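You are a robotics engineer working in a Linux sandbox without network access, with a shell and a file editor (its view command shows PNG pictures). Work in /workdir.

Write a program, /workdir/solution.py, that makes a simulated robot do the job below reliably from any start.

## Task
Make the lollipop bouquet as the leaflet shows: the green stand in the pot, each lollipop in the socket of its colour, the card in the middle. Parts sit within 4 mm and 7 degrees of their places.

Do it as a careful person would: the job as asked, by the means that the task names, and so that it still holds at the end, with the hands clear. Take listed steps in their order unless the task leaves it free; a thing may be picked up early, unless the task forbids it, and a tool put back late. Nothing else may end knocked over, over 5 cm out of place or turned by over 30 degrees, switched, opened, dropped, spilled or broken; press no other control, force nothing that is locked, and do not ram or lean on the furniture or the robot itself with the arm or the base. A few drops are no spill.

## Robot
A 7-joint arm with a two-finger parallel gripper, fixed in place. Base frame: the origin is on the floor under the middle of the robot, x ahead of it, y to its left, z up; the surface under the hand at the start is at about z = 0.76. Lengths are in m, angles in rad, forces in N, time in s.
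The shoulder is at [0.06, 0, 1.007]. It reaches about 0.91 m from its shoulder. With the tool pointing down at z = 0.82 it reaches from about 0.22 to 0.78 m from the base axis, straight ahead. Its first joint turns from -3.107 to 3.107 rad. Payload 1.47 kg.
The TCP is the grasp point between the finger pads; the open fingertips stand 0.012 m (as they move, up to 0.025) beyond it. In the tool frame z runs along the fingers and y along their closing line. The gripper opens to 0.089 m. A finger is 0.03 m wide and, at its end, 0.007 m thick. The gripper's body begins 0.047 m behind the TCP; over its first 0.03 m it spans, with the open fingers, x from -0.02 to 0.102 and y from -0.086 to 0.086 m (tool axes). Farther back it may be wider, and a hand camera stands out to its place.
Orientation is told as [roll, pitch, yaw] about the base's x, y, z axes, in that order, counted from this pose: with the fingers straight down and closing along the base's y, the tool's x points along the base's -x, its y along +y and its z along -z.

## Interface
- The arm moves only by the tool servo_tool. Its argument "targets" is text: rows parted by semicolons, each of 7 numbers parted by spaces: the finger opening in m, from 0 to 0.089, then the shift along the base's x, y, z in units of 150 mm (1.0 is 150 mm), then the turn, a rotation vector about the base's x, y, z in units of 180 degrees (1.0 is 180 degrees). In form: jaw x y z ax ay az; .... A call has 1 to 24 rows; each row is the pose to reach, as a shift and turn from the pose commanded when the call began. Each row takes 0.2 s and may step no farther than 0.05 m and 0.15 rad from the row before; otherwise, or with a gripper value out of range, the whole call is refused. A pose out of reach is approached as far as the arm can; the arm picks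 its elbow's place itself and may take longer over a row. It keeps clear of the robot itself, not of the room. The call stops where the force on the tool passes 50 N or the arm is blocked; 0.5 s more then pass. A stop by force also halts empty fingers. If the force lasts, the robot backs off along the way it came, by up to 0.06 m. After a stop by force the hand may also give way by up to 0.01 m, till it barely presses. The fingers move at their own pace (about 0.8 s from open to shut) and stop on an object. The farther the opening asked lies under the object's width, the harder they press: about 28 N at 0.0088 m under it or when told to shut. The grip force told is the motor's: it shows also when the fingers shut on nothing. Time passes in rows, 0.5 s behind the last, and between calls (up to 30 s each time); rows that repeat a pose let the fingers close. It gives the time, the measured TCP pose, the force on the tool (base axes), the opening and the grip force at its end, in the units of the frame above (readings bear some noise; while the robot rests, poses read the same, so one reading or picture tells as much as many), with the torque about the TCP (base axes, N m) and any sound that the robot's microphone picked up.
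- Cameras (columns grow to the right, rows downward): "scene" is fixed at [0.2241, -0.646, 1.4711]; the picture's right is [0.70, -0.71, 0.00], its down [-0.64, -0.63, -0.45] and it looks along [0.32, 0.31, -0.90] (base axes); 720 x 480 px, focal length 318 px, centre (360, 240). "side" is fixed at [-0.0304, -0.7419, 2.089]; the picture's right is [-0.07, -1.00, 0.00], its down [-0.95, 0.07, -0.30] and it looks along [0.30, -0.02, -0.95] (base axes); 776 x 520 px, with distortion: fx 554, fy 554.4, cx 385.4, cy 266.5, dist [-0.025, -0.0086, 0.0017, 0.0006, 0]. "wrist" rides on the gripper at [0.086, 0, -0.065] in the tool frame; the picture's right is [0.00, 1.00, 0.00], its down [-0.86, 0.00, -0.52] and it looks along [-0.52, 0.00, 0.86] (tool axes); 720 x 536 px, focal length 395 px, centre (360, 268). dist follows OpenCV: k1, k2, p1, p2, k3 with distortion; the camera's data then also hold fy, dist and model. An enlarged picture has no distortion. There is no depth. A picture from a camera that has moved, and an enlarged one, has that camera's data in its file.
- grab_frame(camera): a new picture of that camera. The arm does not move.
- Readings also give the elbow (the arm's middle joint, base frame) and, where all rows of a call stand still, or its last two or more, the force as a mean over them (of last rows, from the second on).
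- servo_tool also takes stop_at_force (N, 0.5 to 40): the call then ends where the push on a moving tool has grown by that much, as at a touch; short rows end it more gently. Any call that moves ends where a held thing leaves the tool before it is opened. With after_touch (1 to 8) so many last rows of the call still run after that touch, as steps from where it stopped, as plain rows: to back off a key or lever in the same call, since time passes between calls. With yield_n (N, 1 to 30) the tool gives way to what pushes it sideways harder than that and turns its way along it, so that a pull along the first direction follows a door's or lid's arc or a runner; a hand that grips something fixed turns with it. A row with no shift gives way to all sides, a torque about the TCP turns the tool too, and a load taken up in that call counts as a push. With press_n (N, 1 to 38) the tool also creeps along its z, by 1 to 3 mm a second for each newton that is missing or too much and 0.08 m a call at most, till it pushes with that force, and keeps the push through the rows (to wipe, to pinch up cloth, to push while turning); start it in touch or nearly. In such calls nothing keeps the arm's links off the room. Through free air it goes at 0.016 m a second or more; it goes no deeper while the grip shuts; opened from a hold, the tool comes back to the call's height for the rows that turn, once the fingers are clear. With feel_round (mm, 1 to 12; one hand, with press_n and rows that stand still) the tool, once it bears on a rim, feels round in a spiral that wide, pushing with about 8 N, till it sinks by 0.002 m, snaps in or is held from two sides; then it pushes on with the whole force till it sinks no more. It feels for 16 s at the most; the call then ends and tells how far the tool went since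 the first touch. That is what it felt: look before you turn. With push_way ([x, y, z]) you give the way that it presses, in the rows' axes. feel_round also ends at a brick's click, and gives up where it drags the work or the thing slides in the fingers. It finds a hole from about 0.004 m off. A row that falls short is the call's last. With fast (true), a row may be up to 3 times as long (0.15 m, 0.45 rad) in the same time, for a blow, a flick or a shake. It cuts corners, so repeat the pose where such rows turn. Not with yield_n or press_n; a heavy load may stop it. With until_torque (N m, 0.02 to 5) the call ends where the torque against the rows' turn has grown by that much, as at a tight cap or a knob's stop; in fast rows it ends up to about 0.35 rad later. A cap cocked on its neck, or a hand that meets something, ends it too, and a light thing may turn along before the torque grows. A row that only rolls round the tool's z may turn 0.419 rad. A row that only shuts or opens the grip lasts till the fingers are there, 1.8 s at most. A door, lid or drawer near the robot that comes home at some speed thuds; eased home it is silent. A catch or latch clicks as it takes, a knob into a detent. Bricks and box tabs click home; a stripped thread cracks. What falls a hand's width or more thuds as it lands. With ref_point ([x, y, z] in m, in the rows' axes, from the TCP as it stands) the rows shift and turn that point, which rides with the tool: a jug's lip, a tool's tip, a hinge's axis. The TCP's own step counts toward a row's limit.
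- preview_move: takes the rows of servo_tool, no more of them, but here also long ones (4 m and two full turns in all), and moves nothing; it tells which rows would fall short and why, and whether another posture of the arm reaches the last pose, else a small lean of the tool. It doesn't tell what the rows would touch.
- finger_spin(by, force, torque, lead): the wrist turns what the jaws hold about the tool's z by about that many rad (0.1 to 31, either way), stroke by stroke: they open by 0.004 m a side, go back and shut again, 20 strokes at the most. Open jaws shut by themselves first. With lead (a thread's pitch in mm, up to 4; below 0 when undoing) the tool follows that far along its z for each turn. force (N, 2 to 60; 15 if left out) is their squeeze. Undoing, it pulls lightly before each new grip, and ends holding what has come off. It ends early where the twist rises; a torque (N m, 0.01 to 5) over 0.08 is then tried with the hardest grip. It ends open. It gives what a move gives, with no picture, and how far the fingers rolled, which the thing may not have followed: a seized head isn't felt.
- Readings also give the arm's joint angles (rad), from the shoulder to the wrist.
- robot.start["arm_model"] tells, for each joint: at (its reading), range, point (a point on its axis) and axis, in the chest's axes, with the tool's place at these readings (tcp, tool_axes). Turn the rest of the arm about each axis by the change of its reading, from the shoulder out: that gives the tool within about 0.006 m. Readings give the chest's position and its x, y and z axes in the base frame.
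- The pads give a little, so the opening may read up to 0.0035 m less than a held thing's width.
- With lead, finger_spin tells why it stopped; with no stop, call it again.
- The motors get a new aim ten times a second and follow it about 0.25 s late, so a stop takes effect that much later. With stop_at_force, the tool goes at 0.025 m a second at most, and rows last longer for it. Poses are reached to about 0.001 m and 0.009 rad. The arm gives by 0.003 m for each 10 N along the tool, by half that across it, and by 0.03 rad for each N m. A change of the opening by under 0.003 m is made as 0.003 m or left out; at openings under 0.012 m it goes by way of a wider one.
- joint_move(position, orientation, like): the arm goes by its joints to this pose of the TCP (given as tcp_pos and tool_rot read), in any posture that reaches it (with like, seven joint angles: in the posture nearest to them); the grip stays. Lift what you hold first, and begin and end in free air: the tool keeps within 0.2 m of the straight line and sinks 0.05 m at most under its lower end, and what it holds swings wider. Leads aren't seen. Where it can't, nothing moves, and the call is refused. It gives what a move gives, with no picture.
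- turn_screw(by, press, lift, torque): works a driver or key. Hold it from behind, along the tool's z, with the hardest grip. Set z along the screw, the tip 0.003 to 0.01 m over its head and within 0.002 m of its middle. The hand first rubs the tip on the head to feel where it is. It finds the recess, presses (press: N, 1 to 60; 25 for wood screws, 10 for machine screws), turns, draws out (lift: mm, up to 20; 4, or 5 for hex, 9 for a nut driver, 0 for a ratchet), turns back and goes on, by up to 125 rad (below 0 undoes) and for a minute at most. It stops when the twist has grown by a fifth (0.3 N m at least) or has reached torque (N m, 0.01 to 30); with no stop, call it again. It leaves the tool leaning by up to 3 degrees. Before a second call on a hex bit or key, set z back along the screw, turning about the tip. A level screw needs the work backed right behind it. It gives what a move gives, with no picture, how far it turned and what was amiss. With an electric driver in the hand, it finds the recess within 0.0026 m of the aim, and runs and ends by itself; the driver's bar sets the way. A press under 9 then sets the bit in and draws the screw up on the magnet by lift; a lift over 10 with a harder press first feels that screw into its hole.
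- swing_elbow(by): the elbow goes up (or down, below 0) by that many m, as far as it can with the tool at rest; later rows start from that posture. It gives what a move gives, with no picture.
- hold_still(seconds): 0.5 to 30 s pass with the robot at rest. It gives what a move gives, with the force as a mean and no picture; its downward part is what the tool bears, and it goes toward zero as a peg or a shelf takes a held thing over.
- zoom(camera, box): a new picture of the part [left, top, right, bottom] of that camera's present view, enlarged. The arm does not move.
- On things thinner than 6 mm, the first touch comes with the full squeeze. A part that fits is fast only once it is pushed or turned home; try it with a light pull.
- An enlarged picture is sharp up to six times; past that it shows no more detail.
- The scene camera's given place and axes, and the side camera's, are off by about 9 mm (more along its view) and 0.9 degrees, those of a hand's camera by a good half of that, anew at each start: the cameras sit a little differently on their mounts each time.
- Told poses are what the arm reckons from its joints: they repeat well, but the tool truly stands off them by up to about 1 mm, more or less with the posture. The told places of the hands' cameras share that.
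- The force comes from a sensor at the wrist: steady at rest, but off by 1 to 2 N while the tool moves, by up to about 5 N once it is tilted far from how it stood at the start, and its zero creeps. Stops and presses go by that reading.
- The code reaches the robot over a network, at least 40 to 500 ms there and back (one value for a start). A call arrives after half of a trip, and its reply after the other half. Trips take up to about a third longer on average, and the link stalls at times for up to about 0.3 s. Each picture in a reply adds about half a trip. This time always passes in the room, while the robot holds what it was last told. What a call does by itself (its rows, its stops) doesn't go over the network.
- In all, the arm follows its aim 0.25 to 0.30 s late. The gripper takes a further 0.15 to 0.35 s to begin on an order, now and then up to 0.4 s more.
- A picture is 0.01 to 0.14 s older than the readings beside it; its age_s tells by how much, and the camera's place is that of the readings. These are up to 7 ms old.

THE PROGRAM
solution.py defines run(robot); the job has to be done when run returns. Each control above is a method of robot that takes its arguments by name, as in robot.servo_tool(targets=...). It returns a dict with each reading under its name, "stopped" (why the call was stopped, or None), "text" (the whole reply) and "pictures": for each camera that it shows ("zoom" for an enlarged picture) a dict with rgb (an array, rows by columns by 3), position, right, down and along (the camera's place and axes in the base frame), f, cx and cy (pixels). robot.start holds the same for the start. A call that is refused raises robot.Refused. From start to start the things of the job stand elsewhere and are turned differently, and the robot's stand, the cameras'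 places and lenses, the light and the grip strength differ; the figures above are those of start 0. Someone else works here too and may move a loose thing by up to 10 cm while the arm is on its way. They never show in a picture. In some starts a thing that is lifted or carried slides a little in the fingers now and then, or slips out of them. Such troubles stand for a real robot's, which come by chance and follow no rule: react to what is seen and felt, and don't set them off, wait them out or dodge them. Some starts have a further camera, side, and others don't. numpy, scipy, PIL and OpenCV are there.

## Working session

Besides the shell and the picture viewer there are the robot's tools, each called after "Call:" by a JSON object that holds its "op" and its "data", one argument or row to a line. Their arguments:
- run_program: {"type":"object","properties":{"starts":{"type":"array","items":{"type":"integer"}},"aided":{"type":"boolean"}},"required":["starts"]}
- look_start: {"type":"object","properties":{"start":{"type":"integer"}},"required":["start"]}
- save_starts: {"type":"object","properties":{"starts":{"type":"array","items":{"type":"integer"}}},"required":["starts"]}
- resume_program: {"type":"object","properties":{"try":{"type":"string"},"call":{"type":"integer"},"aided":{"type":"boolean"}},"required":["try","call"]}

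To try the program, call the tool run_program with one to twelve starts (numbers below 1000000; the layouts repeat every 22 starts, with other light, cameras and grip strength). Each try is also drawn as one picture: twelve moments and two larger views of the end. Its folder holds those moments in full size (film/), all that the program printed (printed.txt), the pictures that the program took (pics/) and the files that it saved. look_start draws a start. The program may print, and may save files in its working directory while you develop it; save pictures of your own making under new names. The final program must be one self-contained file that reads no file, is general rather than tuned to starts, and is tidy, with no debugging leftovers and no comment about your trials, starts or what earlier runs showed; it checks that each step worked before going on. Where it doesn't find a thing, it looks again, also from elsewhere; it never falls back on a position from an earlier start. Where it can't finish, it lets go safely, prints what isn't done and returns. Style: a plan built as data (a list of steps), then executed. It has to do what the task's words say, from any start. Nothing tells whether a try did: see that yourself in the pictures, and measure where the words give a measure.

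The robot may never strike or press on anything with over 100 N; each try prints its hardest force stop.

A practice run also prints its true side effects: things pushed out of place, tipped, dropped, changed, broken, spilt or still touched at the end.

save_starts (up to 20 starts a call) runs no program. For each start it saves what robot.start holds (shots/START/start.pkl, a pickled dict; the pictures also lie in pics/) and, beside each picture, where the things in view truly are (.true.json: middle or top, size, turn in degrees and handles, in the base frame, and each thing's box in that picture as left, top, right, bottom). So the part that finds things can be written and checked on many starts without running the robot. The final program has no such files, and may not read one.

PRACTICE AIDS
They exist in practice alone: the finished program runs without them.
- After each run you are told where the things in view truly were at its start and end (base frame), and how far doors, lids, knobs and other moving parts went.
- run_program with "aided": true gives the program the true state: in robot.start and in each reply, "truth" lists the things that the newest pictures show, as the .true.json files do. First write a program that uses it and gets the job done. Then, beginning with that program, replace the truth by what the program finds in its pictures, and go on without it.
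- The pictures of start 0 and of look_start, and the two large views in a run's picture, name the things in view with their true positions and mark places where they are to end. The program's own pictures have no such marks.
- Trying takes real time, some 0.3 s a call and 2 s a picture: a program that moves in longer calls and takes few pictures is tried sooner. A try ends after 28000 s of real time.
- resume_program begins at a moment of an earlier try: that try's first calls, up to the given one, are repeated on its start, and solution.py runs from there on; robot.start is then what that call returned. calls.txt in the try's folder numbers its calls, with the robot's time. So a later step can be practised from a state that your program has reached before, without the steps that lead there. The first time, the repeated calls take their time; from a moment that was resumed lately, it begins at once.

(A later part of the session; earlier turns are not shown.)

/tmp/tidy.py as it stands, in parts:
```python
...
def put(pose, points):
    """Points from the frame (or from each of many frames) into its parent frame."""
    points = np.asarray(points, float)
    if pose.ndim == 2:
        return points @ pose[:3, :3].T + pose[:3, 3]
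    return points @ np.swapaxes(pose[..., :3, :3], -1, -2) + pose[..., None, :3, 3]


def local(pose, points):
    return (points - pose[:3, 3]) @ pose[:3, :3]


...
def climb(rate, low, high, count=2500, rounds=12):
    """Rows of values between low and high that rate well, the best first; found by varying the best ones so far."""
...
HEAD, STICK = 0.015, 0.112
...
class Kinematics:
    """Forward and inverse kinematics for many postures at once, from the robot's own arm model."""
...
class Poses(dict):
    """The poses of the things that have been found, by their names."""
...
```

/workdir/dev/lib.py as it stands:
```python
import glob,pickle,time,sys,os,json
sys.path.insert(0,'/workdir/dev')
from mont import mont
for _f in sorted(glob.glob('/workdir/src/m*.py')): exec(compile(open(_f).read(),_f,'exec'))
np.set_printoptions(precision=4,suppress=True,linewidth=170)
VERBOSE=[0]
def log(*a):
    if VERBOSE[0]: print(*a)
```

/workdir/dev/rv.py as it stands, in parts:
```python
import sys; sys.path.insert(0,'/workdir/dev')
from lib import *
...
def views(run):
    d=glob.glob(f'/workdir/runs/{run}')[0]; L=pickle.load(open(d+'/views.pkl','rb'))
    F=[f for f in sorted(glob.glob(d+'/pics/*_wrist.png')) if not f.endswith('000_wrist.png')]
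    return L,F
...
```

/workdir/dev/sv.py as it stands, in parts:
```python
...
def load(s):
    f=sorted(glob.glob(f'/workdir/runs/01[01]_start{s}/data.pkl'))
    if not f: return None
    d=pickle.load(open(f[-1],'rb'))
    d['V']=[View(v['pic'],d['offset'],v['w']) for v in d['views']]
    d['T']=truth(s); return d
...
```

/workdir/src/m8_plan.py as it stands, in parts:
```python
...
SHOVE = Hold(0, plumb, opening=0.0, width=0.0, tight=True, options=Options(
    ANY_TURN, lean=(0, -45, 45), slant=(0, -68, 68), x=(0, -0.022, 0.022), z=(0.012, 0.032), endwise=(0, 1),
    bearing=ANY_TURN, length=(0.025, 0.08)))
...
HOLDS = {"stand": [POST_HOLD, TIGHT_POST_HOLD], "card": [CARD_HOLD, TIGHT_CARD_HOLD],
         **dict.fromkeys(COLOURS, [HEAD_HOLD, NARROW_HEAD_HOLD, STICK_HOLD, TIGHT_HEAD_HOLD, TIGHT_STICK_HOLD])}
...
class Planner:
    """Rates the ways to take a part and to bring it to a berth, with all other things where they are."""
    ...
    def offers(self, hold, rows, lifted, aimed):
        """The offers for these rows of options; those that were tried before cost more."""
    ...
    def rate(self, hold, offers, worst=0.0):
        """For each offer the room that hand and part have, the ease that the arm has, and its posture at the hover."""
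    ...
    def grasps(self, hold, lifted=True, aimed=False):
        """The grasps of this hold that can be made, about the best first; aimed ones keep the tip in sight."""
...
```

Call:
{"op": "run_program", "data": {
  "starts": [88,111,112,135,114,93,94,117,118,141,120,121]
}}

```text
start 88: the program ran to its end; ended at 504 s after 285 calls; force stops 0; side effects: none; picture: runs/030_start88/film.png
truly, at the start (base frame, m): pink flower pot middle [0.416, -0.587, 0.802], turned -45.0 degrees; green stand middle [0.166, -0.605, 0.801], turned -89.0 degrees; red lollipop middle [0.333, -0.521, 0.778], turned -78.0 degrees; yellow lollipop middle [0.713, -0.273, 0.769], turned 78.0 degrees; blue lollipop middle [0.289, -0.457, 0.775], turned 57.0 degrees; orange lollipop middle [0.535, -0.2, 0.769], turned -118.0 degrees; purple lollipop middle [0.422, -0.38, 0.778], turned 168.0 degrees; round greeting card middle [0.273, -0.741, 0.867], turned -135.0 degrees
truly, at the end (base frame, m): pink flower pot middle [0.416, -0.587, 0.802], turned -45.0 degrees; green stand middle [0.417, -0.587, 0.851], turned -135.0 degrees; red lollipop middle [0.386, -0.556, 0.888], turned -52.0 degrees; yellow lollipop middle [0.378, -0.607, 0.888], turned 69.0 degrees; blue lollipop middle [0.424, -0.629, 0.888], turned 37.0 degrees; orange lollipop middle [0.459, -0.594, 0.888], turned -7.0 degrees; purple lollipop middle [0.437, -0.549, 0.888], turned 69.0 degrees; round greeting card middle [0.417, -0.587, 0.917], turned -135.0 degrees; grey work board middle [0.4, -0.527, 0.764], turned -135.0 degrees; leaflet middle [0.552, -0.757, 0.893], turned -135.0 degrees; lollipop holder middle [0.534, -0.392, 0.784], turned -135.0 degrees; card holder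 middle [0.272, -0.738, 0.784], turned -135.0 degrees
truly, parts that move: upper blank right front tab turns from 90 (shut) to 0 (open) degrees: -0 at the start, -0 to -0 on the way, -0 at the end; lower blank right front tab turns from 90 (shut) to 0 (open) degrees: -0 at the start, -0 to -0 on the way, -0 at the end; upper blank front wall turns from 90 (shut) to 0 (open) degrees: 0 at the start, 0 to 0 on the way, 0 at the end; upper blank right wall turns from 90 (shut) to 0 (open) degrees: 0 at the start, 0 to 0 on the way, 0 at the end; lower blank front wall turns from 90 (shut) to 0 (open) degrees: 0 at the start, 0 to 0 on the way, 0 at the end
The bouquet is done.

start 111: the program ran to its end; ended at 498 s after 299 calls; force stops 0; side effects: none; picture: runs/030_start111/film.png
truly, at the start (base frame, m): pink flower pot middle [0.362, -0.569, 0.802], turned 127.0 degrees; green stand middle [0.141, -0.674, 0.801], turned 106.0 degrees; red lollipop middle [0.522, -0.28, 0.774], turned 148.0 degrees; yellow lollipop middle [0.254, -0.529, 0.777], turned 31.0 degrees; blue lollipop middle [0.427, -0.47, 0.778], turned 41.0 degrees; orange lollipop middle [0.296, -0.468, 0.777], turned -147.0 degrees; purple lollipop middle [0.628, -0.407, 0.774], turned -45.0 degrees; round greeting card middle [0.247, -0.768, 0.867], turned -135.0 degrees; grey work board middle [0.373, -0.554, 0.764], turned -135.0 degrees; lollipop holder middle [0.508, -0.419, 0.784], turned -135.0 degrees
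truly, at the end (base frame, m): pink flower pot middle [0.362, -0.569, 0.802], turned 127.0 degrees; green stand middle [0.361, -0.569, 0.851], turned -143.0 degrees; red lollipop middle [0.336, -0.534, 0.888], turned 147.0 degrees; yellow lollipop middle [0.321, -0.583, 0.888], turned 127.0 degrees; blue lollipop middle [0.362, -0.612, 0.888], turned 148.0 degrees; orange lollipop middle [0.402, -0.582, 0.888], turned -24.0 degrees; purple lollipop middle [0.387, -0.534, 0.888], turned -71.0 degrees; round greeting card middle [0.362, -0.569, 0.917], turned -144.0 degrees; grey work board middle [0.373, -0.554, 0.764], turned -135.0 degrees; lollipop holder middle [0.508, -0.419, 0.784], turned -135.0 degrees; leaflet middle [0.545, -0.746, 0.893], turned -135.0 degrees; card holder middle [0.246, -0.766, 0.784], turned -135.0 degrees
The bouquet is done.

start 112: the program ran to its end; ended at 512 s after 295 calls; force stops 0; side effects: none; picture: runs/030_start112/film.png
truly, at the start (base frame, m): pink flower pot middle [0.354, -0.529, 0.802], turned -32.0 degrees; green stand middle [0.203, -0.564, 0.801], turned -173.0 degrees; red lollipop middle [0.678, -0.328, 0.769], turned -134.0 degrees; yellow lollipop middle [0.376, -0.374, 0.778], turned -66.0 degrees; blue lollipop middle [0.469, -0.546, 0.778], turned -59.0 degrees; orange lollipop middle [0.643, -0.411, 0.778], turned 103.0 degrees; purple lollipop middle [0.48, -0.318, 0.778], turned -78.0 degrees; round greeting card middle [0.273, -0.741, 0.867], turned -135.0 degrees; lollipop holder middle [0.534, -0.392, 0.784], turned -135.0 degrees
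truly, at the end (base frame, m): pink flower pot middle [0.354, -0.529, 0.802], turned -32.0 degrees; green stand middle [0.354, -0.529, 0.851], turned -122.0 degrees; red lollipop middle [0.317, -0.507, 0.888], turned 156.0 degrees; yellow lollipop middle [0.321, -0.557, 0.888], turned 87.0 degrees; blue lollipop middle [0.37, -0.569, 0.888], turned -23.0 degrees; orange lollipop middle [0.397, -0.525, 0.888], turned 27.0 degrees; purple lollipop middle [0.365, -0.488, 0.888], turned -72.0 degrees; round greeting card middle [0.354, -0.528, 0.917], turned -122.0 degrees; grey work board middle [0.4, -0.527, 0.764], turned -135.0 degrees; lollipop holder middle [0.534, -0.392, 0.784], turned -135.0 degrees; card holder middle [0.273, -0.739, 0.784], turned -135.0 degrees
truly, parts that move: upper blank right front tab turns from 90 (shut) to 0 (open) degrees: -0 at the start, -0 to -0 on the way, -0 at the end; lower blank right front tab turns from 90 (shut) to 0 (open) degrees: -0 at the start, -0 to -0 on the way, -0 at the end
The bouquet is done.

start 135: the program ran to its end; ended at 614 s after 380 calls; force stops 0; side effects: none; picture: runs/030_start135/film.png
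truly, at the start (base frame, m): pink flower pot middle [0.383, -0.535, 0.802], turned 58.0 degrees; green stand middle [0.156, -0.663, 0.801], turned -12.0 degrees; red lollipop middle [0.643, -0.424, 0.773], turned -7.0 degrees; yellow lollipop middle [0.622, -0.511, 0.78], turned 129.0 degrees; blue lollipop middle [0.587, -0.509, 0.777], turned 175.0 degrees; orange lollipop middle [0.357, -0.402, 0.777], turned -107.0 degrees; purple lollipop middle [0.465, -0.328, 0.778], turned -42.0 degrees; round greeting card middle [0.237, -0.776, 0.867], turned -135.0 degrees; grey work board middle [0.364, -0.562, 0.764], turned -135.0 degrees; card holder middle [0.237, -0.774, 0.784], turned -135.0 degrees
truly, at the end (base frame, m): pink flower pot middle [0.383, -0.535, 0.802], turned 58.0 degrees; green stand middle [0.382, -0.536, 0.851], turned -122.0 degrees; red lollipop middle [0.346, -0.513, 0.888], turned -157.0 degrees; yellow lollipop middle [0.35, -0.564, 0.888], turned -10.0 degrees; blue lollipop middle [0.398, -0.576, 0.888], turned -23.0 degrees; orange lollipop middle [0.425, -0.532, 0.888], turned -56.0 degrees; purple lollipop middle [0.393, -0.494, 0.888], turned -83.0 degrees; round greeting card middle [0.382, -0.536, 0.917], turned -121.0 degrees; grey work board middle [0.364, -0.562, 0.764], turned -135.0 degrees; lollipop holder middle [0.499, -0.428, 0.784], turned -135.0 degrees; leaflet middle [0.518, -0.796, 0.893], turned -135.0 degrees
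truly, parts that move: upper blank right front tab turns from 90 (shut) to 0 (open) degrees: -0 at the start, -0 to -0 on the way, -0 at the end; lower blank right front tab turns from 90 (shut) to 0 (open) degrees: -0 at the start, -0 to -0 on the way, -0 at the end
Trouble with the green stand in the pot: the stand left the fingers.
Trouble with the red lollipop in its socket: the red lollipop left the fingers.
The bouquet is done.

start 114: the program ran to its end; ended at 414 s after 243 calls; force stops 0; side effects: none; picture: runs/030_start114/film.png
truly, at the start (base frame, m): pink flower pot middle [0.417, -0.488, 0.802], turned -68.0 degrees; green stand middle [0.245, -0.683, 0.801], turned 101.0 degrees; red lollipop middle [0.691, -0.213, 0.769], turned -173.0 degrees; yellow lollipop middle [0.597, -0.277, 0.777], turned -61.0 degrees; blue lollipop middle [0.382, -0.591, 0.778], turned -126.0 degrees; orange lollipop middle [0.519, -0.288, 0.773], turned -172.0 degrees; purple lollipop middle [0.518, -0.544, 0.778], turned 163.0 degrees; round greeting card middle [0.344, -0.741, 0.867], turned -135.0 degrees; card holder middle [0.343, -0.739, 0.784], turned -135.0 degrees
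truly, at the end (base frame, m): pink flower pot middle [0.417, -0.488, 0.802], turned -68.0 degrees; green stand middle [0.418, -0.488, 0.851], turned -158.0 degrees; red lollipop middle [0.402, -0.448, 0.888], turned 166.0 degrees; yellow lollipop middle [0.375, -0.492, 0.888], turned 119.0 degrees; blue lollipop middle [0.408, -0.53, 0.888], turned -15.0 degrees; orange lollipop middle [0.455, -0.511, 0.888], turned -30.0 degrees; purple lollipop middle [0.451, -0.46, 0.888], turned -60.0 degrees; round greeting card middle [0.418, -0.488, 0.917], turned -158.0 degrees; grey work board middle [0.47, -0.527, 0.764], turned -135.0 degrees; lollipop holder middle [0.605, -0.392, 0.784], turned -135.0 degrees
The bouquet is done.

start 93: the program ran to its end; ended at 490 s after 279 calls; force stops 0; side effects: none; picture: runs/030_start93/film.png
truly, at the start (base frame, m): pink flower pot middle [0.254, -0.576, 0.802], turned 73.0 degrees; green stand middle [0.098, -0.707, 0.801], turned 161.0 degrees; red lollipop middle [0.532, -0.408, 0.778], turned -141.0 degrees; yellow lollipop middle [0.424, -0.35, 0.778], turned 111.0 degrees; blue lollipop middle [0.589, -0.496, 0.777], turned 137.0 degrees; orange lollipop middle [0.356, -0.503, 0.778], turned -126.0 degrees; purple lollipop middle [0.541, -0.519, 0.778], turned 153.0 degrees; round greeting card middle [0.196, -0.819, 0.867], turned -135.0 degrees; lollipop holder middle [0.456, -0.47, 0.784], turned -135.0 degrees; grey work board middle [0.322, -0.605, 0.764], turned -135.0 degrees
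truly, at the end (base frame, m): pink flower pot middle [0.254, -0.576, 0.802], turned 73.0 degrees; green stand middle [0.254, -0.576, 0.851], turned -107.0 degrees; red lollipop middle [0.213, -0.564, 0.888], turned 156.0 degrees; yellow lollipop middle [0.23, -0.612, 0.888], turned 30.0 degrees; blue lollipop middle [0.28, -0.611, 0.888], turned 77.0 degrees; orange lollipop middle [0.294, -0.562, 0.888], turned 10.0 degrees; purple lollipop middle [0.253, -0.533, 0.888], turned 171.0 degrees; round greeting card middle [0.254, -0.577, 0.917], turned -106.0 degrees; grey work board middle [0.322, -0.605, 0.764], turned -135.0 degrees; lollipop holder middle [0.456, -0.47, 0.784], turned -135.0 degrees
truly, parts that move: upper blank right front tab turns from 90 (shut) to 0 (open) degrees: -0 at the start, -0 to -0 on the way, -0 at the end
The bouquet is done.

start 94: the program ran to its end; ended at 610 s after 318 calls; force stops 0; side effects: none; picture: runs/030_start94/film.png
truly, at the start (base frame, m): pink flower pot middle [0.425, -0.485, 0.802], turned 132.0 degrees; green stand middle [0.214, -0.607, 0.801], turned -8.0 degrees; red lollipop middle [0.328, -0.382, 0.773], turned 57.0 degrees; yellow lollipop middle [0.75, -0.311, 0.769], turned 39.0 degrees; blue lollipop middle [0.49, -0.3, 0.778], turned 142.0 degrees; orange lollipop middle [0.352, -0.547, 0.778], turned -157.0 degrees; purple lollipop middle [0.296, -0.498, 0.778], turned 4.0 degrees; round greeting card middle [0.291, -0.724, 0.867], turned -133.0 degrees
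truly, at the end (base frame, m): pink flower pot middle [0.425, -0.485, 0.802], turned 132.0 degrees; green stand middle [0.426, -0.485, 0.851], turned -138.0 degrees; red lollipop middle [0.397, -0.453, 0.888], turned -40.0 degrees; yellow lollipop middle [0.387, -0.503, 0.888], turned 114.0 degrees; blue lollipop middle [0.431, -0.528, 0.888], turned -117.0 degrees; orange lollipop middle [0.468, -0.494, 0.888], turned 8.0 degrees; purple lollipop middle [0.448, -0.448, 0.888], turned -31.0 degrees; round greeting card middle [0.426, -0.485, 0.917], turned -138.0 degrees; grey work board middle [0.41, -0.505, 0.764], turned -133.0 degrees; lollipop holder middle [0.54, -0.366, 0.784], turned -133.0 degrees; leaflet middle [0.583, -0.714, 0.893], turned -134.0 degrees
truly, parts that move: upper blank right front tab turns from 90 (shut) to 0 (open) degrees: -0 at the start, -0 to -0 on the way, -0 at the end; lower blank right front tab turns from 90 (shut) to 0 (open) degrees: -0 at the start, -0 to -0 on the way, -0 at the end
The bouquet is done.

start 117: the program ran to its end; ended at 461 s after 280 calls; force stops 0; side effects: none; picture: runs/030_start117/film.png
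truly, at the start (base frame, m): pink flower pot middle [0.239, -0.686, 0.802], turned 87.0 degrees; green stand middle [0.112, -0.574, 0.801], turned 11.0 degrees; red lollipop middle [0.264, -0.564, 0.778], turned 116.0 degrees; yellow lollipop middle [0.309, -0.347, 0.773], turned 89.0 degrees; blue lollipop middle [0.538, -0.499, 0.775], turned -129.0 degrees; orange lollipop middle [0.33, -0.456, 0.778], turned -176.0 degrees; purple lollipop middle [0.306, -0.278, 0.764], turned -79.0 degrees; round greeting card middle [0.167, -0.776, 0.867], turned -135.0 degrees; lollipop holder middle [0.428, -0.428, 0.784], turned -135.0 degrees; gift with a red bow middle [0.684, -0.532, 0.859], turned -134.0 degrees
truly, at the end (base frame, m): pink flower pot middle [0.239, -0.686, 0.802], turned 87.0 degrees; green stand middle [0.24, -0.686, 0.851], turned -93.0 degrees; red lollipop middle [0.197, -0.683, 0.888], turned 77.0 degrees; yellow lollipop middle [0.224, -0.726, 0.888], turned 168.0 degrees; blue lollipop middle [0.273, -0.714, 0.888], turned 44.0 degrees; orange lollipop middle [0.276, -0.663, 0.888], turned -106.0 degrees; purple lollipop middle [0.229, -0.645, 0.888], turned -53.0 degrees; round greeting card middle [0.241, -0.687, 0.917], turned -93.0 degrees; card holder middle [0.166, -0.775, 0.784], turned -135.0 degrees; leaflet middle [0.449, -0.788, 0.893], turned -135.0 degrees; grey work board middle [0.294, -0.562, 0.764], turned -135.0 degrees
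Trouble with the blue lollipop in its socket: a move was stopped.
The bouquet is done.

start 118: the program ran to its end; ended at 661 s after 325 calls; force stops 0; side effects: none; picture: runs/030_start118/film.png
truly, at the start (base frame, m): pink flower pot middle [0.4, -0.503, 0.802], turned -68.0 degrees; green stand middle [0.202, -0.583, 0.801], turned -6.0 degrees; red lollipop middle [0.661, -0.328, 0.774], turned 4.0 degrees; yellow lollipop middle [0.62, -0.273, 0.769], turned -148.0 degrees; blue lollipop middle [0.353, -0.599, 0.778], turned -137.0 degrees; orange lollipop middle [0.325, -0.366, 0.777], turned -111.0 degrees; purple lollipop middle [0.595, -0.413, 0.778], turned -26.0 degrees; round greeting card middle [0.238, -0.706, 0.867], turned -135.0 degrees; lollipop holder middle [0.499, -0.357, 0.784], turned -135.0 degrees
truly, at the end (base frame, m): pink flower pot middle [0.4, -0.503, 0.802], turned -68.0 degrees; green stand middle [0.4, -0.504, 0.851], turned -158.0 degrees; red lollipop middle [0.384, -0.464, 0.888], turned -13.0 degrees; yellow lollipop middle [0.357, -0.508, 0.888], turned -28.0 degrees; blue lollipop middle [0.389, -0.546, 0.888], turned -1.0 degrees; orange lollipop middle [0.437, -0.527, 0.888], turned 79.0 degrees; purple lollipop middle [0.433, -0.476, 0.888], turned -60.0 degrees; round greeting card middle [0.4, -0.504, 0.917], turned -158.0 degrees; grey work board middle [0.364, -0.491, 0.764], turned -135.0 degrees; lollipop holder middle [0.499, -0.357, 0.784], turned -135.0 degrees; leaflet middle [0.535, -0.694, 0.893], turned -135.0 degrees
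truly, parts that move: upper blank right front tab turns from 90 (shut) to 0 (open) degrees: -0 at the start, -0 to -0 on the way, -0 at the end
The bouquet is done.

start 141: the program ran to its end; ended at 1609 s after 793 calls; force stops 0; side effects: none; picture: runs/030_start141/film.png
truly, at the start (base frame, m): pink flower pot middle [0.496, 0.197, 0.802], turned 146.0 degrees; green stand middle [0.656, 0.112, 0.801], turned -33.0 degrees; red lollipop middle [0.396, 0.121, 0.774], turned 70.0 degrees; yellow lollipop middle [0.378, 0.222, 0.788], turned -131.0 degrees; blue lollipop middle [0.526, 0.431, 0.794], turned 15.0 degrees; orange lollipop middle [0.331, 0.237, 0.778], turned 52.0 degrees; purple lollipop middle [0.338, 0.499, 0.769], turned -28.0 degrees; round greeting card middle [0.741, 0.061, 0.867], turned -45.0 degrees; lollipop holder middle [0.392, 0.322, 0.784], turned -45.0 degrees; gift with a red bow middle [0.497, 0.578, 0.859], turned -44.0 degrees; maroon gift middle [0.496, 0.58, 0.792], turned -45.0 degrees
truly, at the end (base frame, m): pink flower pot middle [0.497, 0.196, 0.802], turned 146.0 degrees; green stand middle [0.497, 0.196, 0.851], turned -34.0 degrees; red lollipop middle [0.473, 0.161, 0.888], turned -19.0 degrees; yellow lollipop middle [0.523, 0.163, 0.888], turned 5.0 degrees; blue lollipop middle [0.503, 0.462, 0.821], turned 164.0 degrees; orange lollipop middle [0.496, 0.239, 0.888], turned 12.0 degrees; purple lollipop middle [0.456, 0.208, 0.888], turned 158.0 degrees; round greeting card middle [0.741, 0.06, 0.867], turned -45.0 degrees; grey work board middle [0.527, 0.187, 0.764], turned -45.0 degrees; lollipop holder middle [0.392, 0.322, 0.784], turned -45.0 degrees; leaflet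 middle [0.753, 0.343, 0.893], turned -45.0 degrees
truly, parts that move: upper blank right front tab turns from 90 (shut) to 0 (open) degrees: -0 at the start, -0 to -0 on the way, -0 at the end; lower blank right front tab turns from 90 (shut) to 0 (open) degrees: -0 at the start, -0 to -0 on the way, -0 at the end
Trouble with the blue lollipop within reach: a move was stopped.
Trouble with the blue lollipop within reach: no grasp was found.
Trouble with the blue lollipop within reach: no grasp was found.
Trouble with the blue lollipop within reach: no grasp was found.
Trouble with the yellow lollipop in its socket: a move was stopped.
Trouble with the blue lollipop in its socket: no grasp was found.
Trouble with the purple lollipop in its socket: the purple lollipop left the fingers.
Trouble with the blue lollipop in its socket: no grasp was found.
Trouble with the blue lollipop in its socket: no grasp was found.
Trouble with the blue lollipop in its socket: no grasp was found.
Trouble with the blue lollipop in its socket: no grasp was found.
Trouble with the blue lollipop in its socket: no grasp was found.
Trouble with the blue lollipop in its socket: no grasp was found.
Trouble with the blue lollipop in its socket: no grasp was found.
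Trouble with the blue lollipop in its socket: no grasp was found.
Trouble with the blue lollipop in its socket: no grasp was found.
Trouble with the blue lollipop in its socket: no grasp was found.
Not done: the blue lollipop in its socket; the card in the middle; the card facing the red lollipop.

start 120: the program ran to its end; ended at 560 s after 291 calls; force stops 0; side effects: none; picture: runs/030_start120/film.png
truly, at the start (base frame, m): pink flower pot middle [0.34, -0.641, 0.802], turned -35.0 degrees; green stand middle [0.35, -0.442, 0.801], turned -47.0 degrees; red lollipop middle [0.617, -0.421, 0.778], turned 145.0 degrees; yellow lollipop middle [0.311, -0.514, 0.781], turned -7.0 degrees; blue lollipop middle [0.515, -0.283, 0.778], turned -99.0 degrees; orange lollipop middle [0.416, -0.333, 0.775], turned 21.0 degrees; purple lollipop middle [0.436, -0.577, 0.778], turned -140.0 degrees; round greeting card middle [0.273, -0.741, 0.867], turned -135.0 degrees; grey work board middle [0.4, -0.527, 0.764], turned -135.0 degrees; lollipop holder middle [0.534, -0.392, 0.784], turned -135.0 degrees
truly, at the end (base frame, m): pink flower pot middle [0.34, -0.641, 0.802], turned -35.0 degrees; green stand middle [0.341, -0.641, 0.851], turned -125.0 degrees; red lollipop middle [0.306, -0.616, 0.888], turned 111.0 degrees; yellow lollipop middle [0.307, -0.667, 0.888], turned -47.0 degrees; blue lollipop middle [0.355, -0.682, 0.888], turned 40.0 degrees; orange lollipop middle [0.384, -0.64, 0.888], turned -37.0 degrees; purple lollipop middle [0.354, -0.6, 0.888], turned -27.0 degrees; round greeting card middle [0.341, -0.641, 0.917], turned -125.0 degrees; card holder middle [0.273, -0.738, 0.784], turned -135.0 degrees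; grey work board middle [0.4, -0.527, 0.764], turned -135.0 degrees; leaflet middle [0.587, -0.726, 0.893], turned -135.0 degrees
truly, parts that move: upper blank right front tab turns from 90 (shut) to 0 (open) degrees: -0 at the start, -0 to -0 on the way, -0 at the end
The bouquet is done.

start 121: the program ran to its end; ended at 513 s after 302 calls; force stops 0; side effects: none; picture: runs/030_start121/film.png
truly, at the start (base frame, m): pink flower pot middle [0.368, -0.486, 0.802], turned 133.0 degrees; green stand middle [0.219, -0.65, 0.801], turned -118.0 degrees; red lollipop middle [0.62, -0.413, 0.795], turned -95.0 degrees; yellow lollipop middle [0.51, -0.454, 0.778], turned -100.0 degrees; blue lollipop middle [0.426, -0.405, 0.778], turned 78.0 degrees; orange lollipop middle [0.273, -0.535, 0.778], turned -162.0 degrees; purple lollipop middle [0.501, -0.235, 0.773], turned -95.0 degrees; round greeting card middle [0.308, -0.706, 0.867], turned -135.0 degrees; grey work board middle [0.435, -0.491, 0.764], turned -135.0 degrees
truly, at the end (base frame, m): pink flower pot middle [0.369, -0.486, 0.802], turned 133.0 degrees; green stand middle [0.369, -0.485, 0.851], turned -137.0 degrees; red lollipop middle [0.34, -0.454, 0.888], turned -91.0 degrees; yellow lollipop middle [0.33, -0.504, 0.888], turned 67.0 degrees; blue lollipop middle [0.374, -0.528, 0.888], turned 144.0 degrees; orange lollipop middle [0.411, -0.494, 0.888], turned -8.0 degrees; purple lollipop middle [0.39, -0.448, 0.888], turned -63.0 degrees; round greeting card middle [0.369, -0.486, 0.917], turned -137.0 degrees; grey work board middle [0.435, -0.491, 0.764], turned -135.0 degrees; lollipop holder middle [0.569, -0.357, 0.784], turned -135.0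 degrees; card holder middle [0.308, -0.704, 0.784], turned -135.0 degrees
The bouquet is done.
```

```bash
cd /workdir && python3 dev/sum.py '030*' | cut -c1-600 | fold -w 250; n=$(grep -n "== carry blue" runs/030_start141/log.txt | head -1 | cut -d: -f1); sed -n "$((n-12)),$((n+42))p" runs/030_start141/log.txt | grep -v '^  File\|^    [a-z~^]*[.(~^]' | cut -c1-170;  grep "found blue" runs/030_start141/log.txt | head -5; python3 dev/rv.py 030_start141 6 7 8 9 10 11 12 16 17
```

```text
030_start111  | yellow>board h1 0.68/1.77 ok moved:yellow,4.7 | orange>board h0 1.0/3.53 ok | stand>pot h1 1.0/3.88 ok | yellow>stand h0 0.65/3.51 ok | blue>stand h0 0.2/2.98 ok | orange>stand h0 1.0/3.51 refused refused refused ok | red>stand h0 0.1
3/1.73 ok | purple>stand h0 0.32/1.42 ok | card>stand h1 1.0/3.08 ok | turn -43.2
030_start112  | stand>pot h1 1.0/3.95 ok | red>stand h0 1.0/3.87 ok | yellow>stand h0 1.0/3.66 ok | purple>stand h0 0.99/3.86 ok | blue>board h1 1.0/2.48 ok | orange>board h0 0.51/3.18 ok | blue>stand h0 1.0/3.89 ok | orange>stand h0 1.0/3.65 ok | ca
rd>stand h1 1.0/3.05 ok | turn -36.6
030_start114  | stand>pot h1 1.0/3.74 ok | red>stand h0 1.0/3.9 ok moved:red,4.6 | yellow>stand h0 0.96/3.62 ok | blue>stand h0 1.0/3.88 route-7 ok | orange>stand h0 1.0/3.69 ok | purple>stand h0 0.34/3.07 route-8 route-8 refused ok | card>stand h1 1
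.0/3.04 ok | turn -35.8
030_start117  | stand>pot h1 1.0/3.61 ok | red>stand h0 1.0/3.75 turned14.1 ok | yellow>stand h0 1.0/3.1 ok | blue>stand h0 0.15/2.79 SLIP@183.5 !a move was stopped | orange>stand h0 1.0/3.42 ok | purple>stand h0 1.0/3.67 ok | blue>stand h0 0.9/2.57 
ok | card>stand h1 0.58/2.11 refit:stand,0.0,1 ok | turn 30.7
030_start118  | stand>pot h1 1.0/3.76 ok | blue>stand h0 0.81/3.59 ok | purple>stand h0 0.48/2.62 ok | red>board h0 0.45/3.27 ok | yellow>board h0 0.63/3.38 ok | orange>board h0 1.0/3.07 ok | red>stand h0 1.0/3.51 ok | yellow>stand h0 1.0/3.58 ok | o
range>stand h0 0.38/2.84 ok | card>stand h1 1.0/3.05 ok | turn -36.1
030_start120  | yellow>board h0 0.13/2.52 ok | stand>pot h1 1.0/3.69 ok | yellow>stand h0 1.0/3.58 ok | blue>stand h0 1.0/3.54 ok | orange>stand h0 0.37/2.35 ok | purple>stand h0 1.0/3.89 ok | red>board h0 0.66/1.21 ok | red>stand h0 1.0/3.84 ok | ca
rd>stand h1 1.0/2.7 refit:stand,0.0,1 refit:stand,0.0,1 ok | turn -81.9
030_start121  | blue>board h1 0.35/1.96 turned5.7 ok | stand>pot h1 1.0/3.95 ok | red>stand h0 0.14/3.08 ok | blue>stand h0 0.76/3.5 moved:blue,4.8 ok | orange>stand h0 1.0/3.45 ok | purple>stand h0 1.0/3.03 ok | yellow>board h0 0.65/1.01 route-10 ro
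ute-11 ok | yellow>stand h0 1.0/3.85 ok | card>stand h1 1.0/3.04 ok | turn -35.8
030_start135  | yellow>board h1 0.34/-0.23 ok moved:yellow,4.8 | stand>pot h1 1.0/3.81 SLIP@120.6 !the stand left the fingers | stand>pot h1 1.0/3.81 ok | red>stand h0 1.0/3.89 !the red lollipop left the fingers SLIP@235.3 | yellow>stand h0 1.0/3.94 
ok | blue>stand h0 0.1/2.63 refit:stand,0.0,1 refit:stand,0.95,17 ok | orange>stand h0 1.0/3.1 ok | purple>stand h0 0.16/2.99 turned7.0 ok | red>stand h0 1.0/3.85 ok | card>stand h1 1.0/3.04 SHORT30.9 SHORT31.5 ok | turn -36.3
030_start141  | blue>board h1 0.58/0.83 held0.54 SLIP@76.3 !a move was stopped !no grasp was found !no grasp was found !no grasp was found | stand>pot h1 1.0/3.87 ok | red>stand h0 0.46/3.17 ok | yellow>board h0 0.3/0.01 SLIP@510.4 !a move was stoppe
d !no grasp was found | orange>stand h0 0.12/1.26 ok | purple>board h0 1.0/1.46 SLIP@708.8 !the purple lollipop left the fingers | yellow>stand h0 1.0/3.87 turned5.9 ok !no grasp was found | purple>board h0 0.31/2.89 route-16 ok !no grasp was found |
 purple>stand h0 1.0/3.87 ok !no grasp was found !no grasp was found !no grasp was found !no grasp w
030_start88  | stand>pot h1 1.0/3.81 ok | red>stand h0 1.0/3.91 ok | orange>stand h0 1.0/3.18 ok | purple>stand h0 1.0/3.83 ok | yellow>board h0 1.0/3.85 ok | blue>board h0 1.0/3.91 ok | yellow>stand h0 0.86/3.51 ok | blue>stand h0 1.0/2.86 ok | card
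>stand h1 1.0/3.1 ok | turn -29.5
030_start93  | stand>pot h1 1.0/3.75 ok | yellow>stand h0 0.47/2.97 refit:stand,0.89,6 ok | orange>stand h0 1.0/3.77 ok | red>board h0 0.71/0.22 ok | blue>stand h0 0.35/1.41 ok | purple>stand h0 0.12/1.82 ok moved:purple,4.6 | red>stand h0 0.89/3.66 
ok | card>stand h1 0.97/2.98 ok | turn 35.7
030_start94  | orange>board h1 0.26/2.0 ok | stand>pot h1 1.0/3.8 ok | blue>stand h0 0.64/3.31 SHORT30.6 ok | orange>stand h0 0.69/3.58 ok | purple>stand h0 0.65/2.88 ok | red>board h0 1.0/3.67 ok | yellow>board h0 0.96/0.77 ok refit:yellow,0.59,84 |
 red>stand h0 1.0/3.49 ok | yellow>stand h0 1.0/3.73 ok | card>stand h1 1.0/3.04 ok | turn -34.2 refit:card,0.58,81
  find blue 0.84 465 0.95
found blue [-129.3  160.7    5.2]
  find orange 0.23 242 0.0
  find orange 0.28 256 0.0
  guesses [0.76, 0.46, 0.33, 0.25, 0.13, 0.13, 0.11, 0.05]
  find orange 0.83 491 0.92
found orange [-125.3  -96.9   15. ]
  find purple 0.13 238 0.0
  find purple 0.2 263 0.0
  guesses [1.07, 0.58, 0.35, 0.27, 0.25, 0.23, 0.11, 0.06]
  find purple 0.91 313 1.0
found purple [-381.9  125.5    6.4]
== carry blue board 1 0.01 0.58 0.83
route 3 [47.  5.] 0 0 1
jump off by 0.01 
  picture 6
    track 0.91 0.93 63 63 0.8
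  refit blue 0.91 63 [0.1 0.7 0.3] [ 0.2 -0.2 -0. ]
  picture 7
    track 0.88 0.89 101 101 0.8
  refit blue 0.88 42 [0.1 0.2 0.1] [ 0.1 -0.2  0. ]
  picture 8
    track 0.75 0.76 136 135 1.0
  refit blue 0.75 35 [ 0.1 -0.1  0.1] [ 0.  -0.1  0. ]
  picture 9
    track 0.54 0.49 18 20 3.9
  held blue 0.54 18 at [-60.6  -0.2  -1.1] tip [44.3  0.3 38.1] turn [-0.1  0.6  0.2]
route 3 [-9. 47.] 0.05 0 3
jump off by 0.01 
Traceback (most recent call last):
found blue [-129.3  160.7    5.2]
found blue [-194.6  182.4    7.9]
found blue [-198.2  182.1    8.1]
found blue [-196.1  183.1    6.6]
found blue [-195.6  183.6    6. ]
```

View /workdir/pics/a.png

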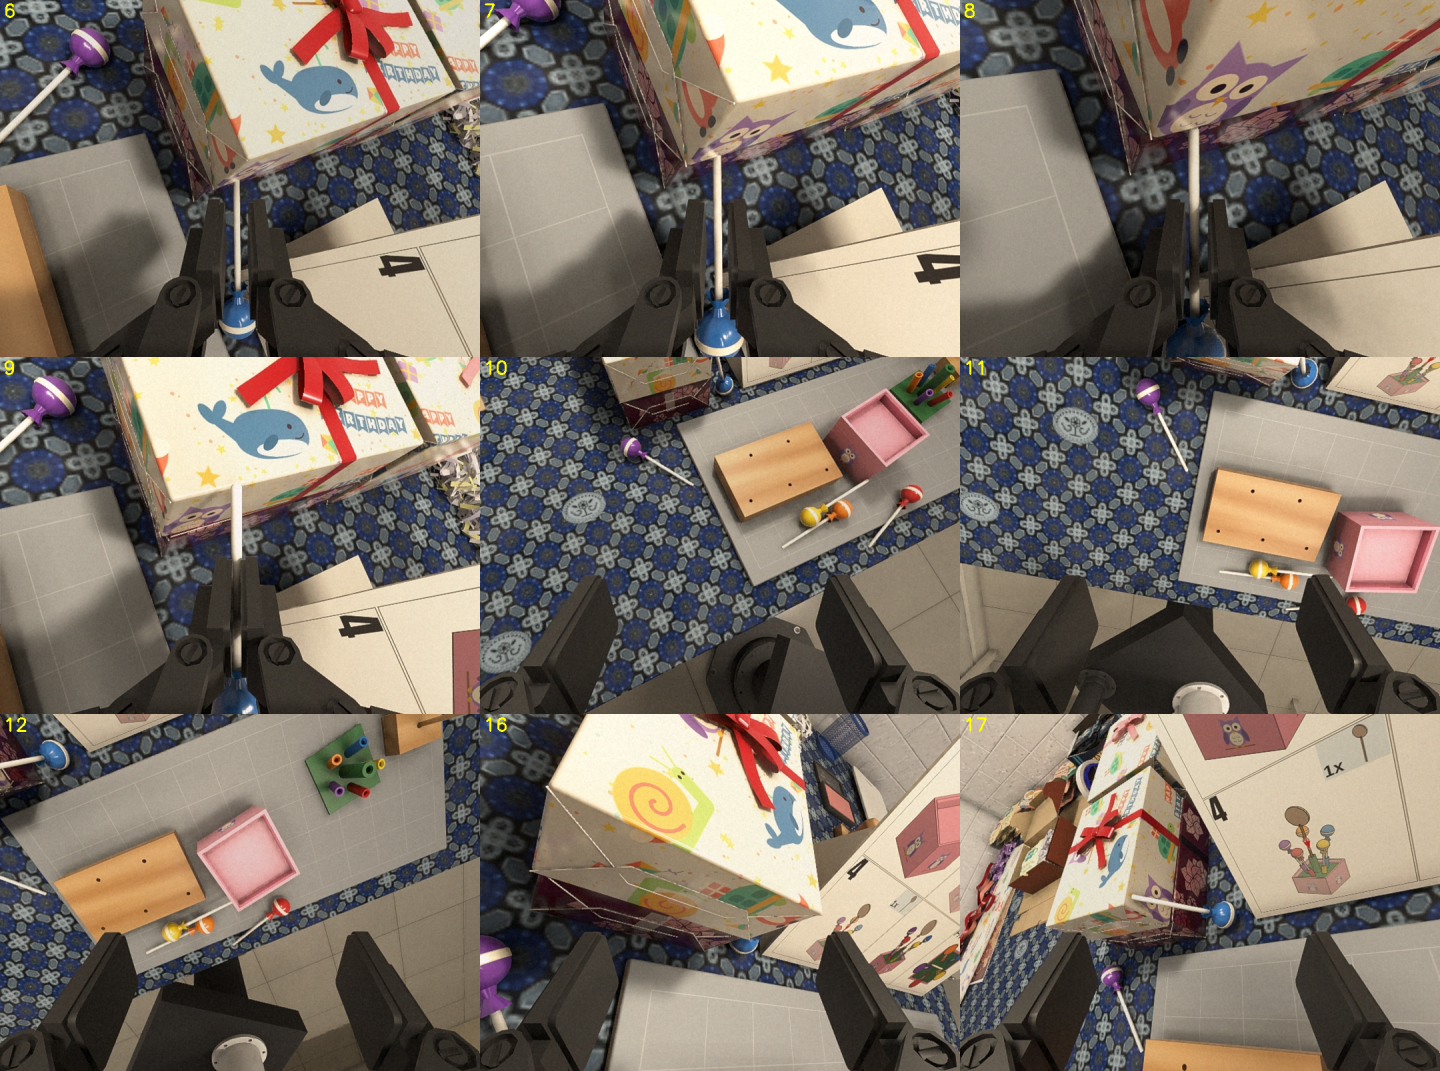

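```bash
cd /workdir && n=$(grep -n "== carry blue" runs/030_start141/log.txt | head -1 | cut -d: -f1); sed -n "$((n)),$((n+32))p" runs/030_start141/log.txt | grep  '^    \.' | cut -c1-170;  grep -n "SLIP\|left the tool" runs/030_start141/log.txt | cut -c1-150
```

```text
    . 56.2 [ 382.5  135.6 1048.7] 0.0099 0.0 [0.4 0.4 0. ]  
    . 58.9 [493.1 420.  892.1] 0.0099 0.1 [ 0.7  0.3 -0.1]  
    . 62.2 [507.4 424.3 848.4] 0.0099 0.1 [ 0.8  0.1 -0.1]  
    . 63.7 [507.3 424.3 848.4] 0.0099 0.0 [0.8 0.2 0. ]  
    . 67.2 [519.  430.2 815.7] 0.0099 0.1 [ 0.7  0.2 -0.2]  
    . 69.1 [519.  430.2 815.7] 0.0046 24.8 [ 0.8  0.2 -0.1]  
    . 74.1 [518.4 431.1 894.6] 0.0046 24.6 [ 0.8  0.1 -0.1]  
    . 75.6 [518.5 431.2 945.2] 0.0 16.1 [ 0.8  0.  -0.2]  
    . 76.3 [518.9 431.1 945.1] 0.0 20.9 [ 0.7  0.1 -0.2] the held thing left the tool; the commanded pose is now the measured one 
102:    . 76.3 [518.9 431.1 945.1] 0.0 20.9 [ 0.7  0.1 -0.2] the held thing left the tool; the commanded pose is now the measured one 
732:    . 510.4 [575.2 -28.7 822.2] 0.0179 0.2 [ 0.3 -0.2  0.5] stopped in row 12: the held thing left the tool; the commanded pose is now the measure
1058:    . 708.8 [341.5 545.7 827.3] 0.0182 0.0 [0.1 0.  0.1] stopped in row 7: the held thing left the tool; the commanded pose is now the measured o
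```

```bash
cd /workdir && cat > dev/t28.py <<'E'
import sys; sys.path.insert(0,'/workdir/dev')
from rv import *
K=Kinematics(pickle.load(open('/workdir/shots/9/start.pkl','rb')))
L,F=views('030_start141')
for k in (20,32,45):
    P=Poses(L[k]['poses']); B=P['board']
    print(k,local(B,P['blue'][:3,3]),local(B,put(P['blue'],STICK*Z)), 'table',local(B,P['table'][:3,3]),'leaflet',local(B,P['leaflet'][:3,3]))
    pl=Planner(K,P,'blue')
    for h in HOLDS['blue']+[SHOVE]:
        t=time.time(); g=list(itertools.islice(pl.grasps(h),200))
        print('  ',h.solid,h.opening,len(g),max([x.room for x in g],default=None),round(time.time()-t,1))
        if h.tight:
            def promise(rows):
                some=pl.offers(h,rows,True,False); room,ease,_=pl.rate(h,some,worst=-1.5); return np.minimum(room,.5*ease)
            b=[list(map(end,h.options)) for end in (min,max)]
            r=climb(promise,*b,count=8000,rounds=20)[:3]; print(r,promise(r))
E
python3 dev/t28.py
```

```text
20 [-0.1982  0.1821  0.0081] [-0.2695  0.2684  0.0102] table [-0.0006 -0.      0.    ] leaflet [0.0498 0.1719 0.    ]
   0 0.046 0 None 0.3
   0 0.038 0 None 0.9
   1 0.014 0 None 0.1
   0 0.036 0 None 6.4
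[[310.6092 -33.6152 -62.7898   0.      -0.0119   0.0217   1.       0.       0.    ]
 [306.6121 -34.6286 -60.2329   0.      -0.012    0.0216   0.6054   0.       0.    ]
 [309.817  -34.6301 -62.1708   0.      -0.012    0.022    0.735    0.       0.    ]] [-1.4223 -1.4433 -1.4481]
   1 0.01 0 None 0.3
[[310.2698   0.     134.0304   0.0685  -0.0113   0.0178   0.1463   0.       0.    ]
 [-27.4706   0.      45.3471   0.0572   0.0011   0.0222   0.9254   0.       0.    ]
 [380.9551   0.      48.3191   0.0683  -0.0072   0.0217   0.5763   0.       0.    ]] [-4.5 -4.5 -4.5]
   0 0.0 0 None 5.8
[[287.343  -45.     -10.1334   0.       0.0081   0.0305   0.3501 244.7312   0.025 ]
 [288.5691 -45.      -5.5699   0.       0.0102   0.0307   0.3709 244.4362   0.025 ]
 [292.395  -45.      -9.196    0.       0.0105   0.032    0.0505 245.8076   0.025 ]] [-0.5591 -0.5672 -0.569 ]
32 [-0.1956  0.1836  0.006 ] [-0.2689  0.2682  0.0072] table [-0.0006 -0.      0.    ] leaflet [0.0498 0.1719 0.    ]
   0 0.046 0 None 0.2
   0 0.038 0 None 0.9
   1 0.014 0 None 0.1
   0 0.036 0 None 6.2
[[310.7701 -33.9201 -60.275    0.      -0.0119   0.022    0.8337   0.       0.    ]
 [306.6891 -35.2774 -58.0587   0.      -0.012    0.0215   0.8668   0.       0.    ]
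 [307.2925 -34.9321 -58.2321   0.      -0.012    0.0212   0.8199   0.       0.    ]] [-2.5022 -2.5061 -2.5223]
   1 0.01 0 None 0.4
[[298.5096   0.     131.7433   0.0507  -0.011    0.018    0.137    0.       0.    ]
 [337.0351   0.      83.5687   0.0508  -0.0078   0.019    0.7064   0.       0.    ]
 [390.       0.      30.       0.1005   0.0072   0.0213   0.6902   0.       0.    ]] [-4.5 -4.5 -4.5]
   0 0.0 0 None 6.0
[[ -3.6069 -10.7493 -60.8365   0.      -0.022    0.0314   0.5302 204.0781   0.025 ]
 [  9.9762   0.0762 -57.7282   0.      -0.0188   0.03     0.0757 204.9906   0.025 ]
 [286.47   -45.      -3.7461   0.       0.0088   0.0296   0.2208 245.017    0.025 ]] [-0.5325 -0.5329 -0.5342]
45 [-0.196   0.1831  0.006 ] [-0.2692  0.268   0.0068] table [-0.0006 -0.      0.    ] leaflet [0.0498 0.1719 0.    ]
   0 0.046 0 None 0.2
   0 0.038 0 None 0.9
   1 0.014 0 None 0.1
   0 0.036 0 None 6.1
[[306.6411 -35.2631 -58.4335   0.      -0.012    0.0217   0.7314   0.       0.    ]
 [308.6085 -34.2532 -59.3491   0.      -0.0119   0.022    0.9683   0.       0.    ]
 [306.5465 -34.5148 -58.0983   0.      -0.012    0.0218   0.7426   0.       0.    ]] [-2.7514 -2.7653 -2.7882]
   1 0.01 0 None 0.4
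[[330.0335   0.     121.2299   0.0791  -0.0024   0.017    0.5641   0.       0.    ]
 [364.375    0.     146.4827   0.087   -0.0077   0.0186   0.0067   0.       0.    ]
 [ 12.9517   0.      90.1371   0.0713  -0.0077   0.0227   0.049    0.       0.    ]] [-4.5 -4.5 -4.5]
   0 0.0 0 None 6.1
[[305.6385 -39.3014 -37.7163   0.      -0.022    0.0207   0.9713 362.6406   0.025 ]
 [ 44.2056  36.3812 -40.5039   0.      -0.013    0.0132   0.418    8.154    0.025 ]
 [ 47.1227  27.7474 -41.8015   0.      -0.0118   0.012    0.3284   7.6125   0.0251]] [-1.1181 -1.1235 -1.1253]
```

```bash
cd /workdir && sed -n 172,225p src/m6_find.py; cat dev/t23.py; grep -n "find blue\|found blue\|guesses" runs/030_start141/log.txt | sed -n 8,50p
```

```text
        turns = [upright((0, 0, 0), yaw) for yaw in (0, 0.5, -0.5, 1, -1, 1.5)]
        for turn, place in itertools.product(turns, places):
            yield Guess(place @ turn, (0.003, 0.003, 0.004, 0.02, 0.02, 0.15), 0.98)
        alike = "holder", "card holder", *COLOURS
        for spot in self.patches("wood", ball((0, 0, 0), 0.003), span(-0.006, 0.17, 0.008), [0], 6, alike):
            pose = self.tumbled("card", spot[:3, 3], 0.012, (DISC, CARD_STICK))
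            for turn, place in itertools.product(turns, (pose, pose @ frame((DISC + CARD_STICK) * Z, spin(np.pi * Y)))):
                yield Guess(place @ turn, (0.004, 0.004, 0.004, 0.04, 0.04, 0.15), 0.8)

    def lollipop(self, colour):
        ways = heading(*grid(span(0, 6.25, 0.03), span(-1.4, 0.9, 0.07)).T)
        heights = [0.006, 0.015, 0.027, 0.045, 0.065, 0.085, 0.11, 0.135, 0.16]
        guesses = []
        for top in self.patches(colour, LOLLIPOP[0], heights, [0], 4):
            head = fit(BARE_HEAD, self.views, top, [0.003, 0.003, 0.007, 0, 0, 0], self.others).pose[:3, 3]
            some = ways[(head + STICK * ways - self.poses["board"][:3, 3])[:, 2] > -0.045]
            score = stick_score(self.views, head, some) + 0.4 * tint_at(self.views, colour, head + 0.024 * some)[0]
            for _ in range(2):
                way = some[score.argmax()]
                guess = along(head, way, Z)
                guesses.append((score.max() * tint_score(MODELS[colour], self.views, guess), guess))
                score[some @ way > 0.94] = 0
        log("  guesses", sorted([round(float(g[0]), 2) for g in guesses])[::-1])
        for score, guess in sorted(guesses, key=lambda guess: -guess[0])[:3]:
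            if score > 0.15:
                yield Guess(guess, (0.005, 0.003, 0.003, 0.04, 0.07, 0))

    def find(self, name, likely):
        """The thing's pose, or None. Fits start at the likely poses, then wherever the views suggest it."""
        search = {"holder": self.block("wood", HOLDER, 0.030, np.pi),
                  "card holder": self.block("wood", CARD_HOLDER, 0.030, np.pi, alike=["holder"]),
                  "pot": self.pot(), "stand": self.stand(), "card": self.card()}.get(name, self.lollipop(name))
        near = [Guess(pose, SPREADS[name], 1.0) for pose in likely]
        farther = [Guess(pose, 4 * np.array(SPREADS[name]), 0.95) for pose in likely[:1]]
        model, best, least = MODELS[name], None, 0.42
        beads, floor = beads_of(model.bulk, 0.02), solids_of(self.poses, FLOOR)
        for guess in itertools.chain(near, farther, search):
            if least > 0.8 * guess.trust:
                break
            found = fit(model, self.views, guess.pose, guess.spread, self.others)
            tint = max(tint_score(model, [view], found.pose) for view in self.views)
            merit = guess.trust * found.support * np.sqrt(min(1, found.marks / 90)) * min(1, tint / 0.5)
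            log("  find", name, round(found.support, 2), found.marks, round(float(tint), 2))
            if merit > least and clearance(found.pose, beads, floor)[0] > -0.006:
                best, least = found.pose, merit
            if least > 0.7:
                break
        return best
import sys; sys.path.insert(0,'/workdir/dev')
from rv import *
import re
for pat in sys.argv[1:]:
  for d in sorted(glob.glob('/workdir/runs/'+pat)):
    run=d.split('/')[-1]
    L,F=views(run); P0=next(e['poses'] for e in L if 'holder' in e['poses']); e=L[-1]; V=[]
    for k in range(6):
        v=view(run,k); v.correct(KIN.drift(L[k]['joints'],e.get('errors',0)),e['mount']); v.gain=e['gain']; V.append(v)
    P={n:P0[n] for n in ('board','table','gifts','leaflet')}; out=[]
    for n in THINGS:
        t=time.time(); g=list(P[BERTHS[n].host]@BERTHS[n].seats[:4 if n=='stand' else 1]) if n in BERTHS and BERTHS[n].host in P else []
        p=Finder(V,P).find(n,g)
        if p is None: out.append(n+' MISSING'); continue
        P[n]=p; err=max(norm(put(p,z*Z)-put(P0[n],z*Z)) for z in (0,.1)) if n in P0 else 9
        out.append(f'{n[:3]} {err*1e3:.1f}'+(f' ({time.time()-t:.0f}s)' if time.time()-t>2.5 else ''))
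    print(run,' | '.join(out),flush=True)
69:  guesses [0.76, 0.46, 0.33, 0.25, 0.13, 0.13, 0.11, 0.05]
74:  guesses [1.07, 0.58, 0.35, 0.27, 0.25, 0.23, 0.11, 0.06]
186:  find blue 0.31 189 0.17
187:  find blue 0.21 209 0.0
188:  find blue 0.32 208 0.45
189:  guesses [0.45, 0.4, 0.35, 0.24, 0.18, 0.14, 0.08, 0.07]
190:  find blue 0.6 261 0.91
191:  find blue 0.54 36 0.57
192:  find blue 0.57 290 0.98
193:found blue [-194.6  182.4    7.9]
232:  find blue 0.67 129 0.88
233:  find blue 0.0 1 0.0
234:  find blue 0.68 129 0.86
235:  guesses [0.36, 0.22, 0.2, 0.18, 0.18, 0.14, 0.13, 0.13]
236:  find blue 0.65 132 0.84
237:  find blue 0.62 72 0.29
238:  find blue 0.65 137 0.63
239:found blue [-198.2  182.1    8.1]
295:  find blue 0.62 255 0.92
296:  find blue 0.19 211 0.0
297:  find blue 0.63 256 0.92
298:  guesses [0.43, 0.36, 0.35, 0.32, 0.3, 0.19, 0.06, 0.06]
299:  find blue 0.63 256 0.92
300:  find blue 0.63 26 0.56
301:  find blue 0.64 184 0.94
302:found blue [-196.1  183.1    6.6]
341:  find blue 0.67 133 0.81
342:  find blue 0.0 1 0.0
343:  find blue 0.68 130 0.85
344:  guesses [0.38, 0.27, 0.19, 0.18, 0.17, 0.12, 0.12, 0.09]
345:  find blue 0.68 121 0.86
346:  find blue 0.72 126 0.65
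347:  find blue 0.37 70 0.22
348:found blue [-195.6  183.6    6. ]
404:  find blue 0.62 255 0.92
405:  find blue 0.28 226 0.0
406:  find blue 0.61 262 0.92
407:  guesses [0.49, 0.4, 0.26, 0.17, 0.15, 0.11, 0.07, 0.05]
408:  find blue 0.62 270 0.88
409:  find blue 0.63 238 0.94
410:  find blue 0.59 42 0.47
411:found blue [-196.   183.1    6.2]
450:  find blue 0.67 129 0.83
```

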